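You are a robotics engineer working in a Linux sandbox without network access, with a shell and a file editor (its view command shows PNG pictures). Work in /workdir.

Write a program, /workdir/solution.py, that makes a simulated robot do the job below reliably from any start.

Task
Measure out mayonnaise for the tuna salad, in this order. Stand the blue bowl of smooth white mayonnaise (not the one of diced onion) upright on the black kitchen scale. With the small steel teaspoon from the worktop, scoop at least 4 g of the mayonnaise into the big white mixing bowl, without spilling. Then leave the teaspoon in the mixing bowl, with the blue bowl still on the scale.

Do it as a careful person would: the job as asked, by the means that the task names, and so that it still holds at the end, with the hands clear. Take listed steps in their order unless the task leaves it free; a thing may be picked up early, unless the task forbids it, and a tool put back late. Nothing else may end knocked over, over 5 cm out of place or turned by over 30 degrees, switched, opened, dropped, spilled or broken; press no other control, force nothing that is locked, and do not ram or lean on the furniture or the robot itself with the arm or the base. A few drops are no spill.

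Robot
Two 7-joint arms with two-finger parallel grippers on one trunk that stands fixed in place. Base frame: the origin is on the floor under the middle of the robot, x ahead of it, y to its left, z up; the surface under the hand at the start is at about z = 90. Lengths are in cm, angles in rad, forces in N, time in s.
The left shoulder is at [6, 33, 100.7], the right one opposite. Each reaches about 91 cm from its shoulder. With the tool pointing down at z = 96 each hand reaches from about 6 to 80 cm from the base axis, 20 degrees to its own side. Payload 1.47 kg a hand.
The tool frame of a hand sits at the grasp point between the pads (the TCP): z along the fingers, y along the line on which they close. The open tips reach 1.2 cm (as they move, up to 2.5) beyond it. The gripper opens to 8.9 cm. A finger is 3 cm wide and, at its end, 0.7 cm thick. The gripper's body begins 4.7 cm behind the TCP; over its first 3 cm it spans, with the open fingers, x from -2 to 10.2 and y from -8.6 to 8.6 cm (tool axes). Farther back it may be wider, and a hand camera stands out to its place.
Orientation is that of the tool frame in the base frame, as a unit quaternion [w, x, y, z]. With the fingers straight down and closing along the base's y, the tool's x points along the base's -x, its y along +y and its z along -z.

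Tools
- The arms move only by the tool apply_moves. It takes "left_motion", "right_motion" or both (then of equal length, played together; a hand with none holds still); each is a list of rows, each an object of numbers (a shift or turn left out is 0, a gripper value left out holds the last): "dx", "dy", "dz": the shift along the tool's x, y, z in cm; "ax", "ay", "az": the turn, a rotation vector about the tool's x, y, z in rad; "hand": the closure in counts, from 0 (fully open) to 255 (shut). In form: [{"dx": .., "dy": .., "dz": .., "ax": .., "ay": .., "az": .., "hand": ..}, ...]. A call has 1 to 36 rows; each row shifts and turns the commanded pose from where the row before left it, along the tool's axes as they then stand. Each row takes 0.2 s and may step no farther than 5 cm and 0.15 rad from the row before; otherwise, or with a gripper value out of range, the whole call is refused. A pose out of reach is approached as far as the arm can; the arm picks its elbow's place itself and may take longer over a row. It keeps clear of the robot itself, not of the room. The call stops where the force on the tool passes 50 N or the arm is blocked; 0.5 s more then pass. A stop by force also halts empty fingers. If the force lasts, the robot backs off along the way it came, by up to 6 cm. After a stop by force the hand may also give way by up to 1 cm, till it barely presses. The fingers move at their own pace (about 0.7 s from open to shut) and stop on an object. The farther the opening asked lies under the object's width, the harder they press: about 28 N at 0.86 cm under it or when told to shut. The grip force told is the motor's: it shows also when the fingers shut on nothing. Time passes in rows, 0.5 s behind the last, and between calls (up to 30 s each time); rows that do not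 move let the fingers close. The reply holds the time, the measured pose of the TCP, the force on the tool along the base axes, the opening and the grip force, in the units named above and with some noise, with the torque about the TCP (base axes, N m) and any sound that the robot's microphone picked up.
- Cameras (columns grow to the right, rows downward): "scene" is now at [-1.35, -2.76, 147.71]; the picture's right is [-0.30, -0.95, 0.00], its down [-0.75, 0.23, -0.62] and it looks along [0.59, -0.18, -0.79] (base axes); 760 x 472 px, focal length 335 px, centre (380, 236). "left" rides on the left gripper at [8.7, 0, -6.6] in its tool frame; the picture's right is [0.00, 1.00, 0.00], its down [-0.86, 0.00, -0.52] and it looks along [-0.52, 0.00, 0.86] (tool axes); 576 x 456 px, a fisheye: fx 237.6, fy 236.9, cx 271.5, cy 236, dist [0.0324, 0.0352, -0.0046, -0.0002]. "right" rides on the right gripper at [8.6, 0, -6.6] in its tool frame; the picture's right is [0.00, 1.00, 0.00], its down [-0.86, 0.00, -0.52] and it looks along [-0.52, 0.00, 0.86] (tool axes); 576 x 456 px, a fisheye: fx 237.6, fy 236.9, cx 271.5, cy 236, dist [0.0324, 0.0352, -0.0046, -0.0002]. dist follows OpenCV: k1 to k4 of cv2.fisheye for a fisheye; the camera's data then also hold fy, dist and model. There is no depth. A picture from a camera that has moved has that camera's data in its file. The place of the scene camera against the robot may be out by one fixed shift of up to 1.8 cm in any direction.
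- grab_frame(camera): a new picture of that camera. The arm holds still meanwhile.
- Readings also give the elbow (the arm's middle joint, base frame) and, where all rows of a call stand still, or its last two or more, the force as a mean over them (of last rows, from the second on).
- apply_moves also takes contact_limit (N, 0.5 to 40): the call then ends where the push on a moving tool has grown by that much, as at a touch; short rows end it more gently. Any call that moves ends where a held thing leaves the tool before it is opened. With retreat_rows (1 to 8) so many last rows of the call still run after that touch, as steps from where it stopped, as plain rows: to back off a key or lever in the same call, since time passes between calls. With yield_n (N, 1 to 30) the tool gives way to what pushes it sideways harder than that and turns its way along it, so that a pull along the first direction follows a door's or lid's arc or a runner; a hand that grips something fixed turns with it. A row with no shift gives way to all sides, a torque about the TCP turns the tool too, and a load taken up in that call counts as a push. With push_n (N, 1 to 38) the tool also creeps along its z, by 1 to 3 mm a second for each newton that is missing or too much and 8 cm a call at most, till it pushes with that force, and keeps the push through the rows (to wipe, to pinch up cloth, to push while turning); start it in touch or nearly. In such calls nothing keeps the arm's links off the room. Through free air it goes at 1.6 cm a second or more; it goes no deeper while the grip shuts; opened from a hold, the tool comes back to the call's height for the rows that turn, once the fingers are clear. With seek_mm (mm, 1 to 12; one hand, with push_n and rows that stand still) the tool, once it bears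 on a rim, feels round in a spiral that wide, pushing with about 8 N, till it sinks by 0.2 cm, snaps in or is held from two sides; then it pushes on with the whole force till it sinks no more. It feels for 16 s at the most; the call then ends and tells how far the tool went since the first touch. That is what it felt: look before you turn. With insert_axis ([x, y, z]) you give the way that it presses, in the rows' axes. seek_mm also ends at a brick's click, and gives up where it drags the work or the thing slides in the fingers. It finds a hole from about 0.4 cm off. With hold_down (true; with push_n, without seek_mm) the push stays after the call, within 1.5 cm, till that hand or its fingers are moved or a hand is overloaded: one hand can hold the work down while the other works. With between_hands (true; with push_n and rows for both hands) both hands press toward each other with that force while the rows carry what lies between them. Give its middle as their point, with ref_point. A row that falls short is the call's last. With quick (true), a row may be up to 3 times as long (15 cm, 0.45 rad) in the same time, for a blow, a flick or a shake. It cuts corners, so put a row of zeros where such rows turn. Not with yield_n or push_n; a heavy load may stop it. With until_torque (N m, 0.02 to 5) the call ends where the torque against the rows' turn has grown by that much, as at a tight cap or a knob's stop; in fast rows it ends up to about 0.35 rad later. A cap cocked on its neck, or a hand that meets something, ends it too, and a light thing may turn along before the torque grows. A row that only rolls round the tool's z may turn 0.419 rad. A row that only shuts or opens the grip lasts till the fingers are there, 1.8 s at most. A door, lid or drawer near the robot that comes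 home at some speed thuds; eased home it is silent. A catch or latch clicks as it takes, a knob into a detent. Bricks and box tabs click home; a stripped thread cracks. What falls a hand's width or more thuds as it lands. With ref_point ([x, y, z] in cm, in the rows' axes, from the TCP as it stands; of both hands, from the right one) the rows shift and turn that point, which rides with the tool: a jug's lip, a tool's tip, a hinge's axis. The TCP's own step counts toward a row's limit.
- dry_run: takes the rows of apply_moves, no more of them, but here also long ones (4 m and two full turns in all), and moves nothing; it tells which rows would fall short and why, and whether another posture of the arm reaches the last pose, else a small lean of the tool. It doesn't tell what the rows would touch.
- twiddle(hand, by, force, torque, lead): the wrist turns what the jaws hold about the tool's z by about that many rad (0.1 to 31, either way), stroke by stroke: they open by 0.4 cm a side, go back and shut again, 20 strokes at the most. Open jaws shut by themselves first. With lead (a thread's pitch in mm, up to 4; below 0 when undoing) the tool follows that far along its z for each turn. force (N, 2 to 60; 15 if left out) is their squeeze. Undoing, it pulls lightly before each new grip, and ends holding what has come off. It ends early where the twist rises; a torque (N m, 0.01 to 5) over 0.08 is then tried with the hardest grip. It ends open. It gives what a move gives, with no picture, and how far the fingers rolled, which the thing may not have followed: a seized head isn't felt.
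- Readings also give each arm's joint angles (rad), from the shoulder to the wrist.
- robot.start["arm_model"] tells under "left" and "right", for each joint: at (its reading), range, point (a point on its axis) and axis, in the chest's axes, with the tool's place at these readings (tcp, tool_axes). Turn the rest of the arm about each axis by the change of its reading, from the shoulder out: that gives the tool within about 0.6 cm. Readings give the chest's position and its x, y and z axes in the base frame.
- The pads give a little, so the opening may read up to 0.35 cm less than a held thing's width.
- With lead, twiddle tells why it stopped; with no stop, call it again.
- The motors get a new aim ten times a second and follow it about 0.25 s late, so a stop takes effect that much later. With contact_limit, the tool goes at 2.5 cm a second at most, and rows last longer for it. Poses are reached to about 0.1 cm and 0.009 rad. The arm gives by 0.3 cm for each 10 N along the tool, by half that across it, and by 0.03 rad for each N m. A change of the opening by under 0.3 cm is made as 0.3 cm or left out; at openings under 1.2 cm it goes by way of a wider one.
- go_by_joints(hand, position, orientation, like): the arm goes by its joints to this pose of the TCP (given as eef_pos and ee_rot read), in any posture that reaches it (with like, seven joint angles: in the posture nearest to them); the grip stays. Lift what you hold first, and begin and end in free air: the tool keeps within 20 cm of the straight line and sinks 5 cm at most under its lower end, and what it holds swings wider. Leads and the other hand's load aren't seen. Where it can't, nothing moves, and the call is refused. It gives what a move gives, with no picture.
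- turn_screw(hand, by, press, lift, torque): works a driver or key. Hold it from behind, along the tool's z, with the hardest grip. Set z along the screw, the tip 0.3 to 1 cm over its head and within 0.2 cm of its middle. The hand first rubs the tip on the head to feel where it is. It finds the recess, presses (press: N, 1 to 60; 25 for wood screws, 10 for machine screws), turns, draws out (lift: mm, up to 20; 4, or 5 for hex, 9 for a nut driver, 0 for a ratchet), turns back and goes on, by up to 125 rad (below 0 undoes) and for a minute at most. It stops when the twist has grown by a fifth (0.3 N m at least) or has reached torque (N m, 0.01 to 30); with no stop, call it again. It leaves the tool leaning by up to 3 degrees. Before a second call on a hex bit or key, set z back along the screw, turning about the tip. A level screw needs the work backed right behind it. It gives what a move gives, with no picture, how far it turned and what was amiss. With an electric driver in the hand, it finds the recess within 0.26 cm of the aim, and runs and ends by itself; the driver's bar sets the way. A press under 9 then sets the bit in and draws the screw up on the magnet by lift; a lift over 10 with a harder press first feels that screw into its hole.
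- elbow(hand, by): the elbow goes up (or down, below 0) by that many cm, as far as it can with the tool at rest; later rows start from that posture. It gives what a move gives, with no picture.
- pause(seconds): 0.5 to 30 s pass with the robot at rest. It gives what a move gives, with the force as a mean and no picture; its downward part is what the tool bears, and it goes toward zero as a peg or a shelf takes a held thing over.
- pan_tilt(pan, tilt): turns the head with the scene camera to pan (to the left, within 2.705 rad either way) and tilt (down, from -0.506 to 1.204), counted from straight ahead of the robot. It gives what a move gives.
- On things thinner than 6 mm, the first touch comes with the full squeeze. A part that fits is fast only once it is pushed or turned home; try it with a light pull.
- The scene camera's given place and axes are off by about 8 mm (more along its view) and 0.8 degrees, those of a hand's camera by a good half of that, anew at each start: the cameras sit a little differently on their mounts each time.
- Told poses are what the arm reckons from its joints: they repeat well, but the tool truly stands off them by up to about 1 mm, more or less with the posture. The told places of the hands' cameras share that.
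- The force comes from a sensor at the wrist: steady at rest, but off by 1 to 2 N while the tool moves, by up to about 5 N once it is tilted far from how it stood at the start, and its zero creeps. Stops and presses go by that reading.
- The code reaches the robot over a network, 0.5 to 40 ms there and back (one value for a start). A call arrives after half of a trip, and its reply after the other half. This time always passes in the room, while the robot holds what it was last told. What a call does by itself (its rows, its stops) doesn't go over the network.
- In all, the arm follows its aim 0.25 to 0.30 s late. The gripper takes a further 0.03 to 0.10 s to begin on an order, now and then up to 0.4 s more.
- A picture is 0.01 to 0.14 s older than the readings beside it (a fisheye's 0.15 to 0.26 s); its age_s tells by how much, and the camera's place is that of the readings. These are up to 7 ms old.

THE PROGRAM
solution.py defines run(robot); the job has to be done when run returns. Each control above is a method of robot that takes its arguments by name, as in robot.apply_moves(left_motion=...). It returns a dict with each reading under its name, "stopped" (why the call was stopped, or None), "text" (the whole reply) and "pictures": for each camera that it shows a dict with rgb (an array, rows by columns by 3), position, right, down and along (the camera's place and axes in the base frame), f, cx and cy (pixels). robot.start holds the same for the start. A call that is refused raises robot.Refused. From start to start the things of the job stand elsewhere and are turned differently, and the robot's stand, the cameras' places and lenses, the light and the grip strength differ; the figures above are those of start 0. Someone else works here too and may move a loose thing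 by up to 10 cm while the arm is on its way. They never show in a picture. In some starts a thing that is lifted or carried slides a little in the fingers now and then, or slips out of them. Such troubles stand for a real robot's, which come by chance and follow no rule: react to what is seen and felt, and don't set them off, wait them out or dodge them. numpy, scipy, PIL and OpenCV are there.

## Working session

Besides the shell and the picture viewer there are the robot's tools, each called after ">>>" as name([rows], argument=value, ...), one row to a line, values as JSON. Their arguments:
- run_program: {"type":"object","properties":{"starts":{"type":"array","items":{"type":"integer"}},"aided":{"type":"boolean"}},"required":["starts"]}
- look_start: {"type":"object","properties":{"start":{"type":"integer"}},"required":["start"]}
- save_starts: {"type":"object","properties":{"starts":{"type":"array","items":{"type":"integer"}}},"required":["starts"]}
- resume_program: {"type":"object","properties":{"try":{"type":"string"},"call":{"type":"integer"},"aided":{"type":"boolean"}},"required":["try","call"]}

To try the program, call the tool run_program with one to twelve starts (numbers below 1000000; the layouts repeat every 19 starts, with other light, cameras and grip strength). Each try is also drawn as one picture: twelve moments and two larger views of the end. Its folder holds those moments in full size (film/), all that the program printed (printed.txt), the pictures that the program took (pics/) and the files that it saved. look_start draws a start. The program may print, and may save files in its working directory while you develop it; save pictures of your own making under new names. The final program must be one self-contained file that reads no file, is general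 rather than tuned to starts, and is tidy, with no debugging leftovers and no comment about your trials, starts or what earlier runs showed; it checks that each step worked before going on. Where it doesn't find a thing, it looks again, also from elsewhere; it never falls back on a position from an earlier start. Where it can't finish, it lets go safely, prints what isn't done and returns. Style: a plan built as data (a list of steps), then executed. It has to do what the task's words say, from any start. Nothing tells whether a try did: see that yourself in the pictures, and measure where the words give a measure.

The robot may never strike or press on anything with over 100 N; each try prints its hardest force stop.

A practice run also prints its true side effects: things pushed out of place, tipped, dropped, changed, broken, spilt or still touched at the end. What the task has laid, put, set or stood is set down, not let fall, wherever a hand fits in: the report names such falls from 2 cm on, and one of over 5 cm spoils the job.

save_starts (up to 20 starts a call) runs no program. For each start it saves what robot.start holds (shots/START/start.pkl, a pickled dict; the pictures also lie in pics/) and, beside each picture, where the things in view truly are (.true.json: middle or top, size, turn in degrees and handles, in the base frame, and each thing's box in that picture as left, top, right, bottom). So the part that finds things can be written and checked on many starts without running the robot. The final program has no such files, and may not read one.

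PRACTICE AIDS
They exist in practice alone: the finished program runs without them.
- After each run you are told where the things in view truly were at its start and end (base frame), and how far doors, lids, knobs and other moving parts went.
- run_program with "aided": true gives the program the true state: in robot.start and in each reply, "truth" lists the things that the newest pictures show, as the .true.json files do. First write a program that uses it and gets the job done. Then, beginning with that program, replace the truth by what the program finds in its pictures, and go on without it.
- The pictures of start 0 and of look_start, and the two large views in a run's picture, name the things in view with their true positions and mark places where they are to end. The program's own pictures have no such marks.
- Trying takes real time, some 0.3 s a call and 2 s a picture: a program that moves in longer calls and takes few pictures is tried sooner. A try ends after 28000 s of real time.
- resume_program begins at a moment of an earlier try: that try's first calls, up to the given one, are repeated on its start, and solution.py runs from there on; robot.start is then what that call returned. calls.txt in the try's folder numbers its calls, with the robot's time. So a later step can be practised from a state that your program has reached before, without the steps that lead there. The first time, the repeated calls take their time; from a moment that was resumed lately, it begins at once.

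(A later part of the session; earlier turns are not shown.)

```bash
cd /workdir && cat src/c_find.py src/d_read.py
```

```text
# ---------------------------------------------------------------------------- finding things
# Each finder searches one view within `half` of `middle` and returns a Thing, or None.

def find_mayonnaise(view, middle, half, smooth):
    """A blue rim round a white filling, `smooth` unless scooped from; `middle` is at the height of the rim."""
    cell = 0.25
    grid = plan_grid(middle, np.add(half, 5), cell)
    seen = view.sample(view.seen, grid)
    radius = np.hypot(*stencil(4.5, cell))
    white, warmth = view.sample(view.rgb.min(axis=2), grid), view.sample(view.warmth, grid)
    filling, rim = radius < 2.2, np.abs(radius - 3.85) < 0.25
    brightness = mean_seen(white, seen, filling)
    grain = mean_seen(np.abs(white - cv2.GaussianBlur(white, (0, 0), 1.5)), seen, filling) / (brightness + 10)
    blueness = mean_seen(np.clip(warmth, -0.06, 0.06), seen, filling) - mean_seen(warmth, seen, rim)
    score = within(grid, middle, half) * np.clip(blueness, 0, 0.3) * brightness / 255 * np.exp(-(smooth * grain / 0.035) ** 2)
    if score.max() < 0.035:
        return None
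    rough = grid[peak(score)]
    blue = np.clip(-view.warmth, -0.05, 0.12)

    def fit(xy):
        centre = at_height(xy, rough[2])
        return view.contrast(blue, *(centre + ellipse(r, r) for r in (MAYO_RADIUS - 0.2, MAYO_RADIUS + 0.15)))

    best, _ = climb(fit, rough[:2], [0.1, 0.1], 3)
    DEBUG.update(score=score.max(), grain=grain[peak(score)], bright=brightness[peak(score)], blue=blueness[peak(score)], second=(score * (apart(grid, rough) > 4)).max(), edge=_)  # DEBUG
    return Thing(at_height(best, rough[2]), radius=MAYO_RADIUS)


def find_mixing_bowl(view, middle, half):
    """A big, light, colourless disc with the worktop round it."""
    cell, rim = 0.5, WORKTOP + MIXING_HEIGHT
    grid = plan_grid(at_height(middle, rim), np.add(half, 14), cell)
    foreign = view.foreign()
    pale = foreign * np.clip((view.grey - 35) / 35, 0, 1) * np.clip(2.5 - 5 * np.ptp(view.rgb, axis=2) / (view.grey + 10), 0, 1)
    radius = np.hypot(*stencil(14, cell))
    seen = view.sample(view.seen, grid)
    inside, around = radius < MIXING_RADIUS - 0.3, np.abs(radius - MIXING_RADIUS - 1.5) < 1.2
    score = mean_seen(view.sample(pale, grid), seen, inside) ** 3 * mean_seen(view.sample(1 - foreign, grid), seen, around)
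    if score.max() < 0.25:
        return None
    rough = grid[peak(score)]
    outward = ellipse(1, 1, 120)
    sight = view.position - (rough + MIXING_RADIUS * outward)
    outward = outward[(outward * sight).sum(axis=1) < 0.4 * sight[:, 2]]

    def fit(xy):
        centre = at_height(xy, rim - 0.2)
        return sum(view.contrast(pale, centre + (MIXING_RADIUS - band) * outward,
                                 centre + (MIXING_RADIUS + band) * outward) for band in (0.15, 0.4, 0.9))

    best, _ = climb(fit, rough[:2], [0.4, 0.4], 4)
    DEBUG.update(score=score.max(), second=(score * (apart(grid, rough) > 10)).max(), edge=_)  # DEBUG
    return Thing(at_height(best, rim), radius=MIXING_RADIUS)


def find_scale(view, middle, half, heading=None):
    """A black plate on the worktop; its heading runs from the display to the pan and may be known roughly."""
    cell, top = 0.5, WORKTOP + SCALE_HEIGHT
    grid = plan_grid(at_height(middle, top), np.add(half, 16), cell)
    foreign = view.foreign()
    seen = view.sample(view.seen, grid)
    black = view.sample(foreign * np.clip((110 - view.grey) / 40, 0.3, 1), grid)
    bare = view.sample(1 - foreign, grid)
    found = []
    for angle in np.arange(-90, 90, 10) if heading is None else heading + np.arange(-30, 31, 10):
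        along, across = stencil(16, cell, angle)
        beyond = np.maximum(np.abs(along) - SCALE_HALF[0], np.abs(across) - SCALE_HALF[1])
        border, around = np.abs(beyond + 2) < 1.8, np.abs(beyond - 1.5) < 1
        score = mean_seen(black, seen, border) ** 2 * mean_seen(bare, seen, around)
        found.append((score.max(), *grid[peak(score)][:2], angle))
    score, *rough = max(found)
    if score < 0.25:
        return None

    def fit(pose):
        plate = Thing(at_height(pose, top), pose[2])
        edge = plate.points(rectangle(*SCALE_HALF))
        outward = plate.points(rectangle(*np.add(SCALE_HALF, 1))) - edge
        edge[(outward * (view.position - edge)).sum(axis=1) > 0, 2] -= SCALE_HEIGHT - 0.5
        return sum(view.contrast(foreign, edge - band * outward, edge + band * outward) for band in (0.2, 0.7))

    best, _ = climb(fit, rough, [0.4, 0.4, 3.0], 4)
    DEBUG.update(score=score, edge=_)  # DEBUG
    if heading is not None:
        return Thing(at_height(best, top), best[2])
    window = plan_grid((DISPLAY_OFFSET, 0, 0), DISPLAY_HALF, 0.2)
    green = view.rgb[..., 1] - (view.rgb[..., 0] + view.rgb[..., 2]) / 2
    return max((Thing(at_height(best, top), wrap(best[2] + flip)) for flip in (0, 180)),
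               key=lambda plate: view.sample(green, plate.points(window)).mean())


def ridge(plan, stretch, across):
    """By how much a thin strip stands out against the ground on both of its sides."""
    left, strip, right = (mean_under(plan, stretch & (np.abs(across - aside) < 0.35)) for aside in (-1.0, 0, 1.0))
    return np.clip(strip - np.maximum(left, right), 0, 1)


def glimpse_spoon(view, middle, half):
    """Steel of a teaspoon's shape and length on the bare worktop; this works from afar."""
    cell = 0.25
    grid = plan_grid(at_height(middle, WORKTOP + SPOON_MIDDLE), np.add(half, 9), cell)
    steel = view.sample(view.foreign() * view.seen, grid)
    searched = within(grid, middle, half)
    found = []
    for heading in range(0, 360, 6):
        along, across = stencil(9.5, cell, heading)
        oval = np.hypot((along - HEAD_OFFSET) / HEAD_HALF[0], across / HEAD_HALF[1])
        head = mean_under(steel, oval < 0.9) - mean_under(steel, (np.abs(oval - 1.45) < 0.2) & (along > 2.5))
        neck, handle, beyond = (ridge(steel, np.abs(along - at) < length / 2, across)
                                for at, length in ((-0.6, 4.0), (-4.6, 4.0), (-8.6, 1.6)))
        beside = mean_under(steel, (np.abs(along - 1) < 6) & (np.abs(np.abs(across) - 2.6) < 0.8))
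        score = searched * head * np.sqrt(neck * handle) * (1 - beyond) * (1 - beside) ** 2
        found.append((score.max(), *grid[peak(score)][:2], heading))
    score, *rough = max(found)
    DEBUG.update(score=score, second=max([f[0] for f in found if apart(f[1:3], rough[:2]) > 8] + [0]))  # DEBUG
    return Thing(at_height(rough, grid[0, 0, 2]), wrap(rough[2])) if score > 0.11 else None


def find_dishes(views, middle, half):
    """The small round dishes near `middle`: rims on which views from different places agree."""
    cell, radii = 0.15, np.arange(2.9, 6.5, 0.15)
    level = plan_grid(at_height(middle, 0), np.add(half, 7), cell)
    offsets = np.fft.ifftshift((level - at_height(middle, 0)) @ np.array([1, 1j, 0]))
    rings = [np.exp(-((np.abs(offsets) - radius) / cell) ** 2) for radius in radii]
    rings = [np.fft.fft2(ring * np.exp(-2j * np.angle(offsets)) / ring.sum()) for ring in rings]
    heights = WORKTOP + np.arange(1.4, 7.3, 0.4)
    scores = np.zeros((len(radii), *level.shape[:2]), np.float32)
    tops = np.zeros_like(scores)
    for height in heights:
        grid = level + height * UP
        edges = sum(edge_field(view.sample(view.rgb, grid)) * view.sample(view.seen, grid) for view in views)
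        spectrum = np.fft.fft2(edges / len(views))
        for index, ring in enumerate(rings):
            score = np.fft.ifft2(spectrum * ring).real
            tops[index][score > scores[index]] = height
            scores[index] = np.maximum(scores[index], score)
    dishes = []
    while scores.max() > 0.3:
        index, row, column = peak(scores)
        nearby = scores[:, max(row - 1, 0):row + 2, max(column - 1, 0):column + 2].max(axis=(1, 2))
        outermost = max(i for i in range(index, min(index + 4, len(radii))) if nearby[i] >= 0.8 * nearby[index])
        dishes.append(Thing(at_height(level[row, column], tops[index, row, column]), radius=radii[outermost]))
        dishes[-1].heading = scores.max()  # DEBUG
        scores[apart(level, dishes[-1].place) < 0.5 * (radii[:, None, None] + dishes[-1].radius)] = 0
    return dishes


def dollop_area(view, mixing):
    """How many square cm of the mixing bowl's bottom are covered with something creamy."""
    cell = 0.1
    grid = plan_grid(at_height(mixing.place, WORKTOP + MIXING_FLOOR + 0.5), 7.0, cell)
    seen = cv2.erode(view.sample(view.seen, grid), np.ones((5, 5))) > 0.9
    plan = cv2.GaussianBlur(view.sample(view.rgb, grid), (0, 0), 2)
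    yellow = plan @ np.float32([-0.35, 1.0, -0.65]) / (plan.mean(axis=2) + 10)
    bottom = seen & (apart(grid, mixing.place) < 6.5)
    creamy = bottom & (yellow > np.percentile(yellow[bottom], 35) + 0.02) if bottom.any() else bottom
    DEBUG.update(yellow=yellow, creamy=creamy)  # DEBUG
    return ndimage.binary_opening(creamy, iterations=5).sum() * cell ** 2


# ---------------------------------------------------------------------------- the teaspoon's shape

def handle_point(along, side=0, grow=0.0):
    """A point on the handle's middle line or on one of its edges, in the spoon's own frame."""
    return np.stack([along, side * (np.interp(along, (-5.5, -2, 1.7), (0.4, 0.28, 0.14)) + grow),
                     np.interp(along, (-6.9, -3, 0, 2), (-0.59, 0.11, 0.48, 0.32))], -1)


def spoon_outline(grow=0.0):
    """Forty points round the head and forty round the handle, and the same a little farther along."""
    def points(step):
        angles, along = np.linspace(-2.6, 2.6, 40) + step, np.linspace(-6.4, 1.7, 18) + step
        head = np.stack([HEAD_OFFSET + (HEAD_HALF[0] + grow) * np.cos(angles),
                         (HEAD_HALF[1] + grow) * np.sin(angles), np.full(40, 0.15)], -1)
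        end = handle_point(np.full(4, -6.93 - grow), np.linspace(-0.4, 0.4, 4) + step)
        return np.vstack([head, handle_point(along[::-1], -1, grow), end, handle_point(along, 1, grow)])

    return np.stack([points(0.0), points(0.04)])


SPOON_OUTLINE = spoon_outline()
SPOON_HEAD = np.array([HEAD_OFFSET, 0.0, -0.3])
SPOON_MATCH = 0.25


def outline_fits(views, outlines):
    outlines = np.asarray(outlines)
    return np.mean([view.follows(outlines[..., 0, :, :], outlines[..., 1, :, :]) for view in views], axis=0)


def spoon_match(views, outlines):
    """How well head and handle of each placed SPOON_OUTLINE follow the views' edges, from 0 to 1."""
    fits = outline_fits(views, outlines)
    return np.sqrt(np.maximum(fits[..., :40].mean(axis=-1), 0) * np.maximum(fits[..., 40:].mean(axis=-1), 0))


def spoon_likeness(views, spoon):
    """A stricter measure: edges all round and few just outside, no colour within, the same ground on both sides."""
    on, outside = outline_fits(views, spoon.points([SPOON_OUTLINE, spoon_outline(0.6)])).reshape(2, 8, 10).mean(axis=2)
    steel, ground = (np.array([view.sample(view.rgb, spoon.points(local)) for view in views])
                     for local in (handle_point(np.linspace(-6, 6, 25)), spoon_outline(0.9)[0].reshape(2, 40, 3)))
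    colour = np.median(np.ptp(steel, axis=-1) / (steel.max(axis=-1) + 15))
    opposite = ground[:, :, ::-1]
    unlike = np.median(np.abs(ground - opposite).sum(axis=-1) / ((ground + opposite).sum(axis=-1) + 60))
    edges = np.exp(np.log(np.maximum(on - np.maximum(outside, 0) / 2, 0.02)).mean())
    return edges * np.clip(1.7 - 3 * colour, 0, 1) * np.clip(1.5 - 6 * unlike, 0, 1)


def best_spoon(views, spoons):
    return spoons[int(np.argmax(spoon_match(views, [spoon.points(SPOON_OUTLINE) for spoon in spoons])))]


def fit_spoon(views, spoon, in_depth=False):
    """Shifts, turns and rolls the spoon till it fits the views best; its height and pitch only `in_depth`."""
    pose, match = climb(lambda p: spoon_match(views, Thing(p[:3], *p[3:]).points(SPOON_OUTLINE)),
                        [*spoon.place, spoon.heading, spoon.pitch, spoon.roll],
                        [0.16, 0.16, 0.3 * in_depth, 1.5, 2.5 * in_depth, 10.0], 3)
    return Thing(pose[:3], *pose[3:]), match


def spoon_candidates(view, middle, half, count=6):
    """The most spoon-like outlines in one view from above, whatever they lie on; their heights are vague."""
    cell = 0.18
    level = plan_grid(at_height(middle, 0), half + 8, cell)
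    heights = WORKTOP + np.array([0.8, 2.4, 4.0, 5.6])
    spectra = np.array([np.fft.fft2(edge_field(view.sample(view.rgb, level + height * UP))
                                    * view.sample(view.seen, level + height * UP)) for height in heights])
    searched = within(level, middle, half)
    found = []
    for heading in range(0, 360, 3):
        points, ahead = Thing(np.zeros(3), heading).points(SPOON_OUTLINE)
        doubled_normals = -np.exp(2j * np.angle((ahead - points) @ np.array([1, 1j, 0])))
        score = searched
        for part in np.split(np.arange(80), (20, 40)):
            kernel = np.zeros(level.shape[:2], np.complex64)
            np.add.at(kernel, tuple(-np.round(points[part, :2] / cell).astype(int).T), doubled_normals[part].conj())
            score = score * np.maximum(np.fft.ifft2(spectra * np.fft.fft2(kernel)).real, 0)
        layer, row, column = peak(score)
        found.append((score.max(), Thing(level[row, column] + heights[layer] * UP, heading)))
    candidates = []
    for _, spoon in sorted(found, key=lambda pair: -pair[0]):
        if all(apart(spoon.place, other.place) > 2.5 or abs(wrap(spoon.heading - other.heading)) > 20 for other in candidates):
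            candidates.append(spoon)
    return candidates[:count]


def placed_in_depth(views, candidate):
    """Gives a candidate from the first view the height and pitch on which all views agree."""
    head = candidate.points((HEAD_OFFSET, 0, 0))
    sight = (views[0].position - head) / np.linalg.norm(views[0].position - head)
    spoons = []
    for height, slope in product(WORKTOP + np.arange(0.5, 8.6, 0.3), np.arange(-0.9, 0.91, 0.04)):
        axis = towards(candidate.heading) + slope * sight
        axis /= np.linalg.norm(axis)
        place = head + sight * (height - head[2]) / sight[2] - HEAD_OFFSET * axis
        spoons.append(Thing(place, bearing(axis), np.degrees(np.arcsin(axis[2]))))
    return fit_spoon(views, best_spoon(views, spoons), in_depth=True)[0]


def find_spoon(views, middle, half):
    """The teaspoon in views from different places, flat or propped up on something."""
    spoons = [placed_in_depth(views, candidate) for candidate in spoon_candidates(views[0], middle, half)]
    likeness = [spoon_likeness(views, spoon) for spoon in spoons]
    DEBUG.update(like=max(likeness), next=sorted(likeness)[-2], rank=np.argmax(likeness), pitch=spoons[int(np.argmax(likeness))].pitch, z=spoons[int(np.argmax(likeness))].place[2])  # DEBUG
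    return spoons[int(np.argmax(likeness))] if max(likeness) > SPOON_MATCH else None


def refit_spoon(view, spoon):
    """The teaspoon's exact place, if it still lies within a centimetre of where it was seen."""
    nearby = [replace(spoon, place=spoon.place + shift, heading=spoon.heading + swing)
              for shift in plan_grid(np.zeros(3), 0.8, 0.16).reshape(-1, 3) for swing in (-3, -1.5, 0, 1.5, 3)]
    spoon, match = fit_spoon([view], best_spoon([view], nearby))
    DEBUG.update(match=match)  # DEBUG
    return spoon if match > SPOON_MATCH else None


@dataclass
class Hold:
    """How the spoon sits in the hand: its head in the tool's frame, and the tool's axes when it lies level."""
    head: np.ndarray
    level: np.ndarray

    @classmethod
    def of(cls, spoon, tcp, tool):
        return cls((spoon.points(SPOON_HEAD) - tcp) @ tool, spoon.axes @ tool)

    @property
    def lean(self):
        return np.degrees(np.arctan2(self.level[0, 2], -self.level[2, 2]))

    def in_tool(self, local):
        return self.head + (local - SPOON_HEAD) @ self.level

    def lying(self, tcp, tool):
        """The spoon's place and direction with the tool at this pose."""
        axis = tool @ self.level[0]
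        return Thing(tcp + tool @ self.in_tool(np.zeros(3)), bearing(axis), np.degrees(np.arcsin(axis[2])))

    def pose(self, head_place, heading, dip=0.0, spin=0.0):
        """The tool's pose for the head at a place, dipped from level, and spun round the tool's axis."""
        dip = dip if spin else max(dip, self.lean - FLATTEST_LEAN)
        tool = turn("z", heading) @ turn("y", dip) @ self.level @ turn("z", spin)
        return head_place - tool @ self.head, tool

    def slid(self, along, dip, swing=0.0, up=0.0, aside=0.0):
        """The hold after the spoon has shifted and has turned about the pads."""
        level = Thing(np.zeros(3), swing, -dip).axes @ self.level
        return Hold(PAD_CORNER + (self.level @ (self.head - PAD_CORNER) + (along, aside, up)) @ level, level)

    def followed(self, view, tcp, tool):
        """The hold that the hand's own camera shows now; of two that fit alike, the one that has slid less."""
        def match(slides):
            outlines = [tcp + self.slid(*slide).in_tool(SPOON_OUTLINE) @ tool.T for slide in slides]
            return spoon_match([view], outlines) - np.abs(slides) @ (0.04, 0.002, 0.004, 0.08, 0.04)

        slides = np.array(list(product(np.linspace(-1.8, 1.8, 25), np.arange(-12, 37, 2), (-1.2, 0, 1.2), [0], [0])))
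        slide, value = climb(lambda one: match([one])[0], slides[np.argmax(match(slides))], [0.1, 1.2, 0.6, 0.1, 0.06], 2)
        log('   hold', slide, value, match([np.zeros(5)])[0], self.slid(*slide).head, self.slid(*slide).lean)  # DEBUG
        return self.slid(*slide) if value > SPOON_MATCH else self


# ---------------------------------------------------------------------------- reading the scale

DIGIT_PITCH, DIGIT_CELL = 1.11, 0.155
# The display's digits 0 to 9: ink from 0 to 9 in ten rows of seven cells.
DIGITS = (
    "0145310 2798951 4952682 6820593 6820494 6820494 6930593 4952782 1798951 0144310",
    "0134200 1589510 3658510 1138510 0038510 0038510 0038500 1148511 3789874 2333332",
    "0245410 2788861 4741693 1101683 0014861 0158620 1585100 4872111 6988874 2334331",
    "0245310 3888961 5731682 1101682 0158840 0146861 1211594 6731694 4888972 0244420",
    "0002430 0017961 0158961 0375761 1652761 5722761 7867985 4545874 0002761 0001320",
    "2444430 4987661 5841110 5854410 5988972 3432694 1100495 5732694 4888861 1244410",
    "0135420 1688871 3852452 5833310 6977862 6952594 5830495 4852584 1688862 0134310",
    "3555552 5777993 1112772 0005830 0038610 0169300 0287100 0496000 0494000 0132000",
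    "1245410 3787871 5941693 5841682 2787850 4865772 7820495 6830595 4876872 1355420",
    "0134310 2788851 5942682 6820594 5941694 3787894 1233584 3532682 3888851 0245310",
)


def standardised(values):
    values = values - values.mean(axis=-1, keepdims=True)
    return values / (np.linalg.norm(values, axis=-1, keepdims=True) + 1e-9)


def display_picture(view, scale, cell):
    """The scale's display, upright and cut to its frame."""
    light = np.log(view.rgb[..., 1] + 10)

    def frame(pose, local):
        return Thing(at_height(pose, scale.place[2]), pose[2]).points(local * pose[3])

    def fit(band):
        inner, outer = (rectangle(*np.add(DISPLAY_HALF, side * band)) for side in (-1, 1))
        return lambda pose: view.contrast(light, frame(pose, inner), frame(pose, outer))

    rough = max((np.r_[place[:2], scale.heading, 1.0] for place in
                 scale.points(plan_grid((DISPLAY_OFFSET, 0, 0), 1.2, 0.2)).reshape(-1, 3)), key=fit(0.2))
    best, _ = climb(fit(0.09), rough, [0.1, 0.1, 1.5, 0.02], 3)
    return view.sample(view.grey, frame(best, plan_grid(np.zeros(3), DISPLAY_HALF, cell)))[::-1, ::-1]


def digit_ink(picture, cell, middle):
    """Ten rows of seven cells round `middle`, given as cm (down, right) from the display's middle."""
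    rows, columns = np.meshgrid(np.arange(10) - 4.5, np.arange(7) - 3.0, indexing="ij")
    where = [(offset + steps * DIGIT_CELL) / cell + (size - 1) / 2
             for offset, steps, size in zip(middle, (rows, columns), picture.shape)]
    return -ndimage.map_coordinates(picture, where, order=1, mode="nearest").ravel()


def read_scale(view, scale):
    """The grams shown, or None if the display cannot be made out in this view."""
    cell = 0.04
    picture = cv2.GaussianBlur(display_picture(view, scale, cell), (0, 0), 1.2)
    patterns = standardised(np.array([[int(ink) for ink in digit.replace(" ", "")] for digit in DIGITS], float))
    for count in (3, 2):
        matches = []
        for index in range(count):
            right = (index - (count - 1) / 2) * DIGIT_PITCH - 0.89
            inks = [digit_ink(picture, cell, (-0.2 + down, right + aside))
                    for down, aside in product((-0.06, 0, 0.06), repeat=2)]
            matches.append((standardised(np.array(inks)) @ patterns.T).max(axis=0))
        ranked = np.sort(matches, axis=1)
        DEBUG.update({f'best{count}': ranked[:, -1].min(), f'gap{count}': (ranked[:, -1] - ranked[:, -2]).min()})  # DEBUG
        if ranked[:, -1].min() > 0.85 and (ranked[:, -1] - ranked[:, -2]).min() > 0.05:
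            return int("".join(str(digit) for digit in np.argmax(matches, axis=1)))
    return None
```

```bash
cd /workdir && cat src/e_arm.py src/f_kitchen.py
```

```text
# ---------------------------------------------------------------------------- the arms

CAMERA_MOUNT = np.array([8.7, 0.0, -6.6])
CAMERA_LEAN = 31.0
PALM_EDGE = np.array([3.8, 0.0, -4.7])
PAD_CORNER = np.array([-1.1, 0.0, 2.0])
FLATTEST_LEAN = 58.0
FULL_OPENING = 8.9
TRAVEL_HEIGHT = WORKTOP + 15.0
PARKING = {"left": ((28.0, 48.0, 120.0), aim(20, 15)), "right": ((25.0, -50.0, 120.0), aim(-20, 15))}


def box(xs, ys, zs):
    return np.array(list(product(xs, ys, zs)), float)


def finger_parts(opening):
    """Points on the pads and on the links behind them, in the tool's frame: one array for each part."""
    half, tip = opening / 2, 2.5 - 1.3 * (opening / FULL_OPENING) ** 2.5
    return [part for side in (-1, 1) for part in (
        box((-1.5, -0.75, 0, 0.75, 1.5), (side * half, side * (half + 0.68)), tip - np.arange(5.0)),
        box((-0.8, 0, 0.8), (side * half, side * (half + 1.3)), tip - 1.1 - np.arange(5.0)))]


def linkage_parts(opening):
    """Corners of the two linkages that carry the fingers, in the tool's frame."""
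    half, back = opening / 2, -1.3 * (opening / FULL_OPENING) ** 2.5
    return [np.vstack([box((-1.2, 1.2), (side * half, side * (half + 2.4)), (back - 1.4, back - 3.5)),
                       box((-1.2, 1.2), (side * (half / 2 + 6.2),), (back - 3.8, -7.0))]) for side in (-1, 1)]


def hand_points(opening):
    """Points on the whole gripper and its camera, in the tool's frame."""
    knuckle = 6.4 + opening / 4
    return np.vstack([*finger_parts(opening),
                      box((-2.5, 0, 2.5), np.linspace(-5.2, 5.2, 5), (-4.7, -8)),
                      box((-1, 1), (-knuckle, knuckle), (-5.0 - opening / 6,)),
                      box((-5.5,), (-2, 2), (-8, -12)),
                      box((4.5, 7, 10.2), (-1.5, 1.5), (-5.5, -8.5))])


def clearance(points, thing):
    """How far each point stays outside a round thing that stands on the worktop (below 0: inside)."""
    return np.maximum(apart(points, thing.place) - thing.radius, points[..., 2] - thing.place[2])


class Arm:
    """One arm with its gripper and camera. Both arms share `readings` and `things` and keep them up to date."""

    def __init__(self, robot, side, readings, things):
        self.robot, self.side, self.readings, self.things = robot, side, readings, things
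        self.shift = np.zeros(3)
        self.held, self.held_width, self.hold = None, 0.0, None
        model = robot.start["arm_model"][side]
        chest, axes = np.array(robot.start["chest position"]), np.array(robot.start["chest axes"])
        self.rest, self.limits = np.array(model["at"]), np.array(model["range"])
        self.joint_points = chest + np.array(model["point"]) @ axes
        self.joint_axes = np.array(model["axis"]) @ axes
        self.rest_pose = chest + np.array(model["tcp"]) @ axes, (np.array(model["tool_axes"]) @ axes).T
        self.shoulder = self.joint_points[0]

    @property
    def tcp(self):
        return np.array(self.readings[f"{self.side}_eef_pos"], float)

    @property
    def tool(self):
        return Rotation.from_quat(np.roll(self.readings[f"{self.side}_ee_rot"], -1)).as_matrix()

    @property
    def opening(self):
        return self.readings[f"{self.side}_gripper_width"]

    @property
    def pose(self):
        return self.tcp, self.tool

    def outward(self, point):
        """The heading from the shoulder to a point."""
        return bearing(np.asarray(point) - self.shoulder)

    def forward(self, angles):
        """The tool's pose, and a point and the direction of each joint's axis, at these joint angles."""
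        rotation, origin, points, axes = np.eye(3), np.zeros(3), [], []
        turns = Rotation.from_rotvec(self.joint_axes * (angles - self.rest)[:, None]).as_matrix()
        for point, axis, step in zip(self.joint_points, self.joint_axes, turns):
            points.append(rotation @ point + origin)
            axes.append(rotation @ axis)
            origin, rotation = origin + rotation @ (point - step @ point), rotation @ step
        return rotation @ self.rest_pose[0] + origin, rotation @ self.rest_pose[1], np.array(points), np.array(axes)

    def posture(self, tcp, tool):
        """Joint angles for a pose with the elbow up and a little bent, or None if it is out of reach."""
        angles = np.array([0.4, 0.2, 0.0, 1.8, 0.0, 1.3, 0.0])
        for _ in range(80):
            now, now_tool, points, axes = self.forward(angles)
            miss = np.r_[(tcp - now) / 30, Rotation.from_matrix(tool @ now_tool.T).as_rotvec()]
            if np.linalg.norm(miss) < 1e-3:
                return angles if angles[3] > 0.7 else None
            jacobian = np.vstack([np.cross(axes, now - points).T / 30, axes.T])
            jacobian[:, 2] = 0
            change = jacobian.T @ np.linalg.solve(jacobian @ jacobian.T + 1e-3 * np.eye(6), miss)
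            angles = angles + change * min(1.0, 0.4 / np.abs(change).max())
            angles[:6] = np.clip(angles[:6], *self.limits[:6].T)
            angles[6] = (angles[6] + np.pi) % (2 * np.pi) - np.pi
        return None

    def reaches(self, tcp, tool):
        return self.posture(tcp, tool) is not None

    def call(self, control, **arguments):
        """Runs a control and returns why it stopped early, if it did. Notices a thing that has slipped out."""
        try:
            self.readings.update(getattr(self.robot, control)(**arguments))
        except self.robot.Refused as refusal:
            raise Trouble(f"the robot refused a move ({refusal})") from refusal
        stopped = self.readings["stopped"]
        log(self.readings["time_s"], self.side, control, self.tcp, 'F', self.readings[f"{self.side}_force"], 'w', self.opening, 'q', np.array(self.readings[f"{self.side}_joint angles"]), 'el', np.round(self.readings[f"{self.side}_elbow"]), stopped or '', self.readings.get('sound', '') if 'sound' in self.readings['text'] else '')  # DEBUG
        if self.held and self.opening < max(self.held_width - 0.9, 0.15):
            name = self.held
            self.release(FULL_OPENING)
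            raise Trouble(f"the {name} slipped out of the fingers")
        return stopped

    def rows(self, poses, speed, turn_rate):
        """Rows of apply_moves that lead straight through the poses, at cm/s and degrees/s."""
        tcp, tool, rows = self.tcp, self.tool, []
        for goal, goal_tool in poses:
            twist = Rotation.from_matrix(tool.T @ goal_tool).as_rotvec()
            seconds = max(np.linalg.norm(goal - tcp) / speed, np.degrees(np.linalg.norm(twist)) / turn_rate)
            count = max(1, int(np.ceil(seconds / 0.2)))
            for _ in range(count):
                values = np.r_[tool.T @ (goal - tcp), twist] / count
                rows.append(dict(zip(("dx", "dy", "dz", "ax", "ay", "az"), map(float, values))))
                tool = tool @ Rotation.from_rotvec(twist / count).as_matrix()
            tcp = np.asarray(goal, float)
        return rows

    def would_reach(self, poses):
        """Whether the arm can go through the poses from its present posture."""
        reply = self.robot.dry_run(**{f"{self.side}_motion": self.rows(poses, 40.0, 60.0)})
        return "every row is in reach" in reply["text"]

    def play(self, rows, **options):
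        for first in range(0, len(rows), 36):
            stopped = self.call("apply_moves", **{f"{self.side}_motion": rows[first:first + 36]}, **options)
            if stopped:
                return stopped
        return None

    def move(self, *poses, speed=20.0, turn_rate=40.0):
        """Goes through the poses in free air."""
        stopped = self.play(self.rows(poses, speed, turn_rate))
        if stopped or np.linalg.norm(self.tcp - poses[-1][0]) > 1.0 or angle_between(self.tool, poses[-1][1]) > 5:
            raise Trouble(f"the {self.side} hand did not get where it should ({stopped or 'out of reach'})")

    def feel(self, *poses, limit, speed=2.5, turn_rate=20.0):
        """Goes slowly through the poses; stops and returns True where it meets `limit` newtons."""
        return bool(self.play(self.rows(poses, speed, turn_rate), contact_limit=limit))

    def grip(self, width):
        self.play([{"hand": int(np.clip(255 * (1 - width / FULL_OPENING), 0, 255))}])

    def take(self, name, widths):
        """Shuts the fingers on a thing, and checks by the opening that they hold it."""
        self.grip(widths[0] - 1.0)
        if not widths[0] < self.opening < widths[1]:
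            self.grip(widths[1] + 1.5)
            raise Trouble(f"the fingers missed the {name}")
        self.held, self.held_width = name, self.opening

    def release(self, width):
        self.things[self.held] = self.hold.lying(*self.pose) if self.hold else Thing(self.tcp)
        self.held = self.hold = None
        self.grip(width)

    def wait(self, seconds):
        self.call("pause", seconds=seconds)

    def within_reach(self, tcp, tool):
        """The pose, drawn toward the middle of the arm's range as far as is needed to reach it."""
        while not self.reaches(tcp, tool) and abs(apart(tcp, self.shoulder) - 42) > 2:
            tcp = tcp - 1.5 * np.sign(apart(tcp, self.shoulder) - 42) * towards(self.outward(tcp))
        return tcp, tool

    def rise(self, height=TRAVEL_HEIGHT):
        if self.tcp[2] < height - 0.5:
            self.move(self.within_reach(at_height(self.tcp, height), self.tool), speed=12.0)

    def travel(self, tcp, tool):
        """Goes to a pose over the things on the worktop; the wrist turns the way that avoids its stop."""
        self.rise()
        above = self.within_reach(at_height(tcp, max(tcp[2], TRAVEL_HEIGHT)), tool)
        wrist = [wrap(bearing(axes[:, 1]) + 90 - self.outward(place)) for place, axes in ((self.tcp, self.tool), above)]
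        halfway = (self.tcp + above[0]) / 2
        detour = [(halfway, aim(self.outward(halfway) + np.mean(wrist), 15))] if np.ptp(wrist) > 150 else []
        self.move(*detour, above, (tcp, tool))

    def park(self):
        """Goes aside, out of the scene camera's way, into a fresh elbow-up posture."""
        tcp, tool = np.array(PARKING[self.side][0]), PARKING[self.side][1]
        if np.linalg.norm(self.tcp - tcp) < 1 and angle_between(self.tool, tool) < 5:
            return
        self.rise(TRAVEL_HEIGHT + 8)
        self.call("go_by_joints", hand=self.side, position=tcp.tolist(), like=self.posture(tcp, tool).tolist(),
                  orientation=np.roll(Rotation.from_matrix(tool).as_quat(), 1).tolist())

    def picture(self):
        self.wait(0.5)
        reply = self.robot.grab_frame(camera=self.side); self.truth = reply.get('truth'); return reply["pictures"][self.side]  # DEBUG
        return self.robot.grab_frame(camera=self.side)["pictures"][self.side]

    def look(self):
        """A view from the hand's camera. The gripper and a held spoon, which is followed, count as not seen."""
        view, (tcp, tool) = View(self.picture(), self.shift), self.pose
        for part in finger_parts(self.opening) + linkage_parts(self.opening):
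            view.hide(tcp + part @ tool.T)
        view.seen[int(view.project(tcp + tool @ PALM_EDGE)[1]):] = 0
        view.tcp, view.tool, view.opening, view.truth, view.hold = tcp, tool, self.opening, self.truth, self.hold and (self.hold.head, self.hold.level)  # DEBUG
        keep(view, self.side)  # DEBUG
        if self.hold:
            self.hold = self.hold.followed(view, tcp, tool)
            for part in np.split(self.hold.in_tool(spoon_outline(0.35)[0]), 2):
                view.hide(tcp + part @ tool.T)
        return view

    def look_down_on(self, point, height=26.0):
        """Takes the camera over a point, `height` above the worktop, and returns its view."""
        tool = aim(self.outward(point), CAMERA_LEAN + 4)
        camera = at_height(point, WORKTOP + height) - 2 * towards(self.outward(point))
        self.travel(*self.within_reach(camera - tool @ CAMERA_MOUNT, tool))
        return self.look()

    def look_from_both_sides(self, point):
        return [self.look_down_on(point + 10 * towards(self.outward(point) + side)) for side in (115, -115)]

    def calibrate(self):
        """Finds how the camera sits on its mount; returns whether the fingers showed clearly enough."""
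        self.shift, sharpness = camera_shift(self.picture(), self.tcp, self.tool, self.opening)
        log('calib', self.side, self.shift, sharpness)  # DEBUG
        return sharpness > 2.0


# ---------------------------------------------------------------------------- what the robot knows

BLUE_BOWL, MIXING_BOWL, SCALE, SPOON = "blue bowl", "mixing bowl", "scale", "teaspoon"
SEARCH_MIDDLE, SEARCH_HALF = np.array([54.0, 0.0, WORKTOP]), (34.0, 50.0)
MIXING_PROFILE = (4.3, 6.5, 8.5, 10.0), (MIXING_FLOOR, 2.6, 5.3, MIXING_HEIGHT)


class Kitchen:
    """The two arms, where each thing was last seen, and how far the scooping has got."""

    def __init__(self, robot):
        self.robot = robot
        self.things, readings = {}, dict(robot.start)
        self.arms = self.spoon_arm, self.bowl_arm = [Arm(robot, side, readings, self.things) for side in ("left", "right")]
        self.spoon_in_use = self.spoon_loaded = False
        self.weights = []
        self.dollop = 0.0

    @property
    def grams_taken(self):
        return self.weights[0] - self.weights[-1] if self.weights else 0

    def on_scale(self, points, margin=0.0):
        if SCALE not in self.things:
            return False
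        scale = self.things[SCALE]
        return within((points - scale.place) @ turn("z", scale.heading), 0, np.add(SCALE_HALF, margin))

    def ground(self, points, margin=0.0):
        """The height of the worktop or the scale under points."""
        return WORKTOP + SCALE_HEIGHT * self.on_scale(points, margin)

    def surface(self, points, margin):
        """The greatest height of the worktop, the scale and the two bowls within `margin` of points."""
        bowl, from_middle = self.things[BLUE_BOWL], apart(points, self.things[MIXING_BOWL].place)
        in_mixing_bowl = WORKTOP + np.interp(from_middle + margin, *MIXING_PROFILE)
        return np.maximum.reduce([self.ground(points, margin),
                                  bowl.place[2] * (apart(points, bowl.place) < MAYO_RADIUS + margin),
                                  in_mixing_bowl * (from_middle < MIXING_RADIUS + margin)])

    def spot(self, name, view, near, half, heading=None):
        """Looks for a thing in one view and remembers it if it is there."""
        if name == SCALE:
            thing = find_scale(view, near, half, heading)
        elif name == MIXING_BOWL:
            thing = find_mixing_bowl(view, near, half)
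        elif name == SPOON:
            thing = glimpse_spoon(view, near, half)
        else:
            smooth = np.max(half) > MAYO_RADIUS and not self.spoon_in_use
            thing = find_mayonnaise(view, at_height(near, self.ground(near) + MAYO_HEIGHT), half, smooth)
            if thing and self.ground(thing.place) != self.ground(near):
                thing = find_mayonnaise(view, at_height(thing.place, self.ground(thing.place) + MAYO_HEIGHT), 4.0, smooth)
        log('spot', name, thing, dbg())  # DEBUG
        if thing:
            self.things[name] = thing
        return thing

    def spot_again(self, name, view):
        """Looks for a thing where it was, then as far round that place as someone may have moved it."""
        before = self.things[name]
        return self.spot(name, view, before.place, 12.0, before.heading)

    def weigh(self, view):
        """Notes and returns what the scale shows, if the view makes it out."""
        scale = self.spot_again(SCALE, view)
        grams = scale and read_scale(view, scale)
        log('weight', grams, dbg())  # DEBUG
        if grams:
            self.weights.append(grams)
        return grams

    def overview(self, pan=0.0):
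        self.bowl_arm.call("pan_tilt", pan=pan, tilt=0.85)
        return View(self.robot.grab_frame(camera="scene")["pictures"]["scene"])

    def guesses(self, name):
        """Places to look for a thing: where it was, where the scene camera shows it, then all over."""
        if name in self.things:
            yield self.things[name].place
        for pan in (0.0, 0.45, -0.45):
            for arm in self.arms:
                arm.park()
            if self.spot(name, self.overview(pan), SEARCH_MIDDLE, SEARCH_HALF):
                yield self.things[name].place
        for y, x in product((24, 0, -24), (-12, 12)):
            yield SEARCH_MIDDLE + (x, y, 0)

    def locate(self, name, height=26.0):
        """Finds a bowl or the scale from above with the hand's camera; returns it and the view."""
        for guess in self.guesses(name):
            for _ in range(2):
                view = self.bowl_arm.look_down_on(guess, height)
                thing = self.spot(name, view, guess, 14.0)
                if not thing:
                    break
                if apart(thing.place, guess) < 6:
                    return thing, view
                guess = thing.place
        raise Trouble(f"the {name} was not found")

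    def locate_spoon(self):
        """Finds the teaspoon from three places above it; returns it and the views."""
        for guess in self.guesses(SPOON):
            for _ in range(2):
                views = [self.spoon_arm.look_down_on(guess), *self.spoon_arm.look_from_both_sides(guess)]
                spoon = find_spoon(views, guess, 13.0)
                log('find spoon', spoon, dbg())  # DEBUG
                if not spoon:
                    break
                level = at_height(spoon.place, self.ground(spoon.place) + SPOON_MIDDLE)
                flat, match = fit_spoon(views, Thing(level, spoon.heading))
                if abs(spoon.place[2] - level[2]) < 1.3 and match > 0.85 * spoon_match(views, spoon.points(SPOON_OUTLINE)):
                    spoon = flat
                spoon = self.things[SPOON] = replace(spoon, roll=0.0)
                if apart(spoon.place, guess) < 7:
                    return spoon, views
                guess = spoon.place
        raise Trouble("the teaspoon was not found")


def survey(kitchen):
    for arm in kitchen.arms:
        arm.park()
        if not arm.calibrate():
            arm.look_down_on(arm.shoulder + (45, 0, 0))
            arm.calibrate()
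            arm.park()
    view = kitchen.overview()
    for name in (SCALE, MIXING_BOWL, BLUE_BOWL):
        if not kitchen.spot(name, view, SEARCH_MIDDLE, SEARCH_HALF):
            kitchen.locate(name)
    if not kitchen.spot(SPOON, view, SEARCH_MIDDLE, SEARCH_HALF):
        kitchen.locate_spoon()


def all_found(kitchen):
    return len(kitchen.things) == 4
```

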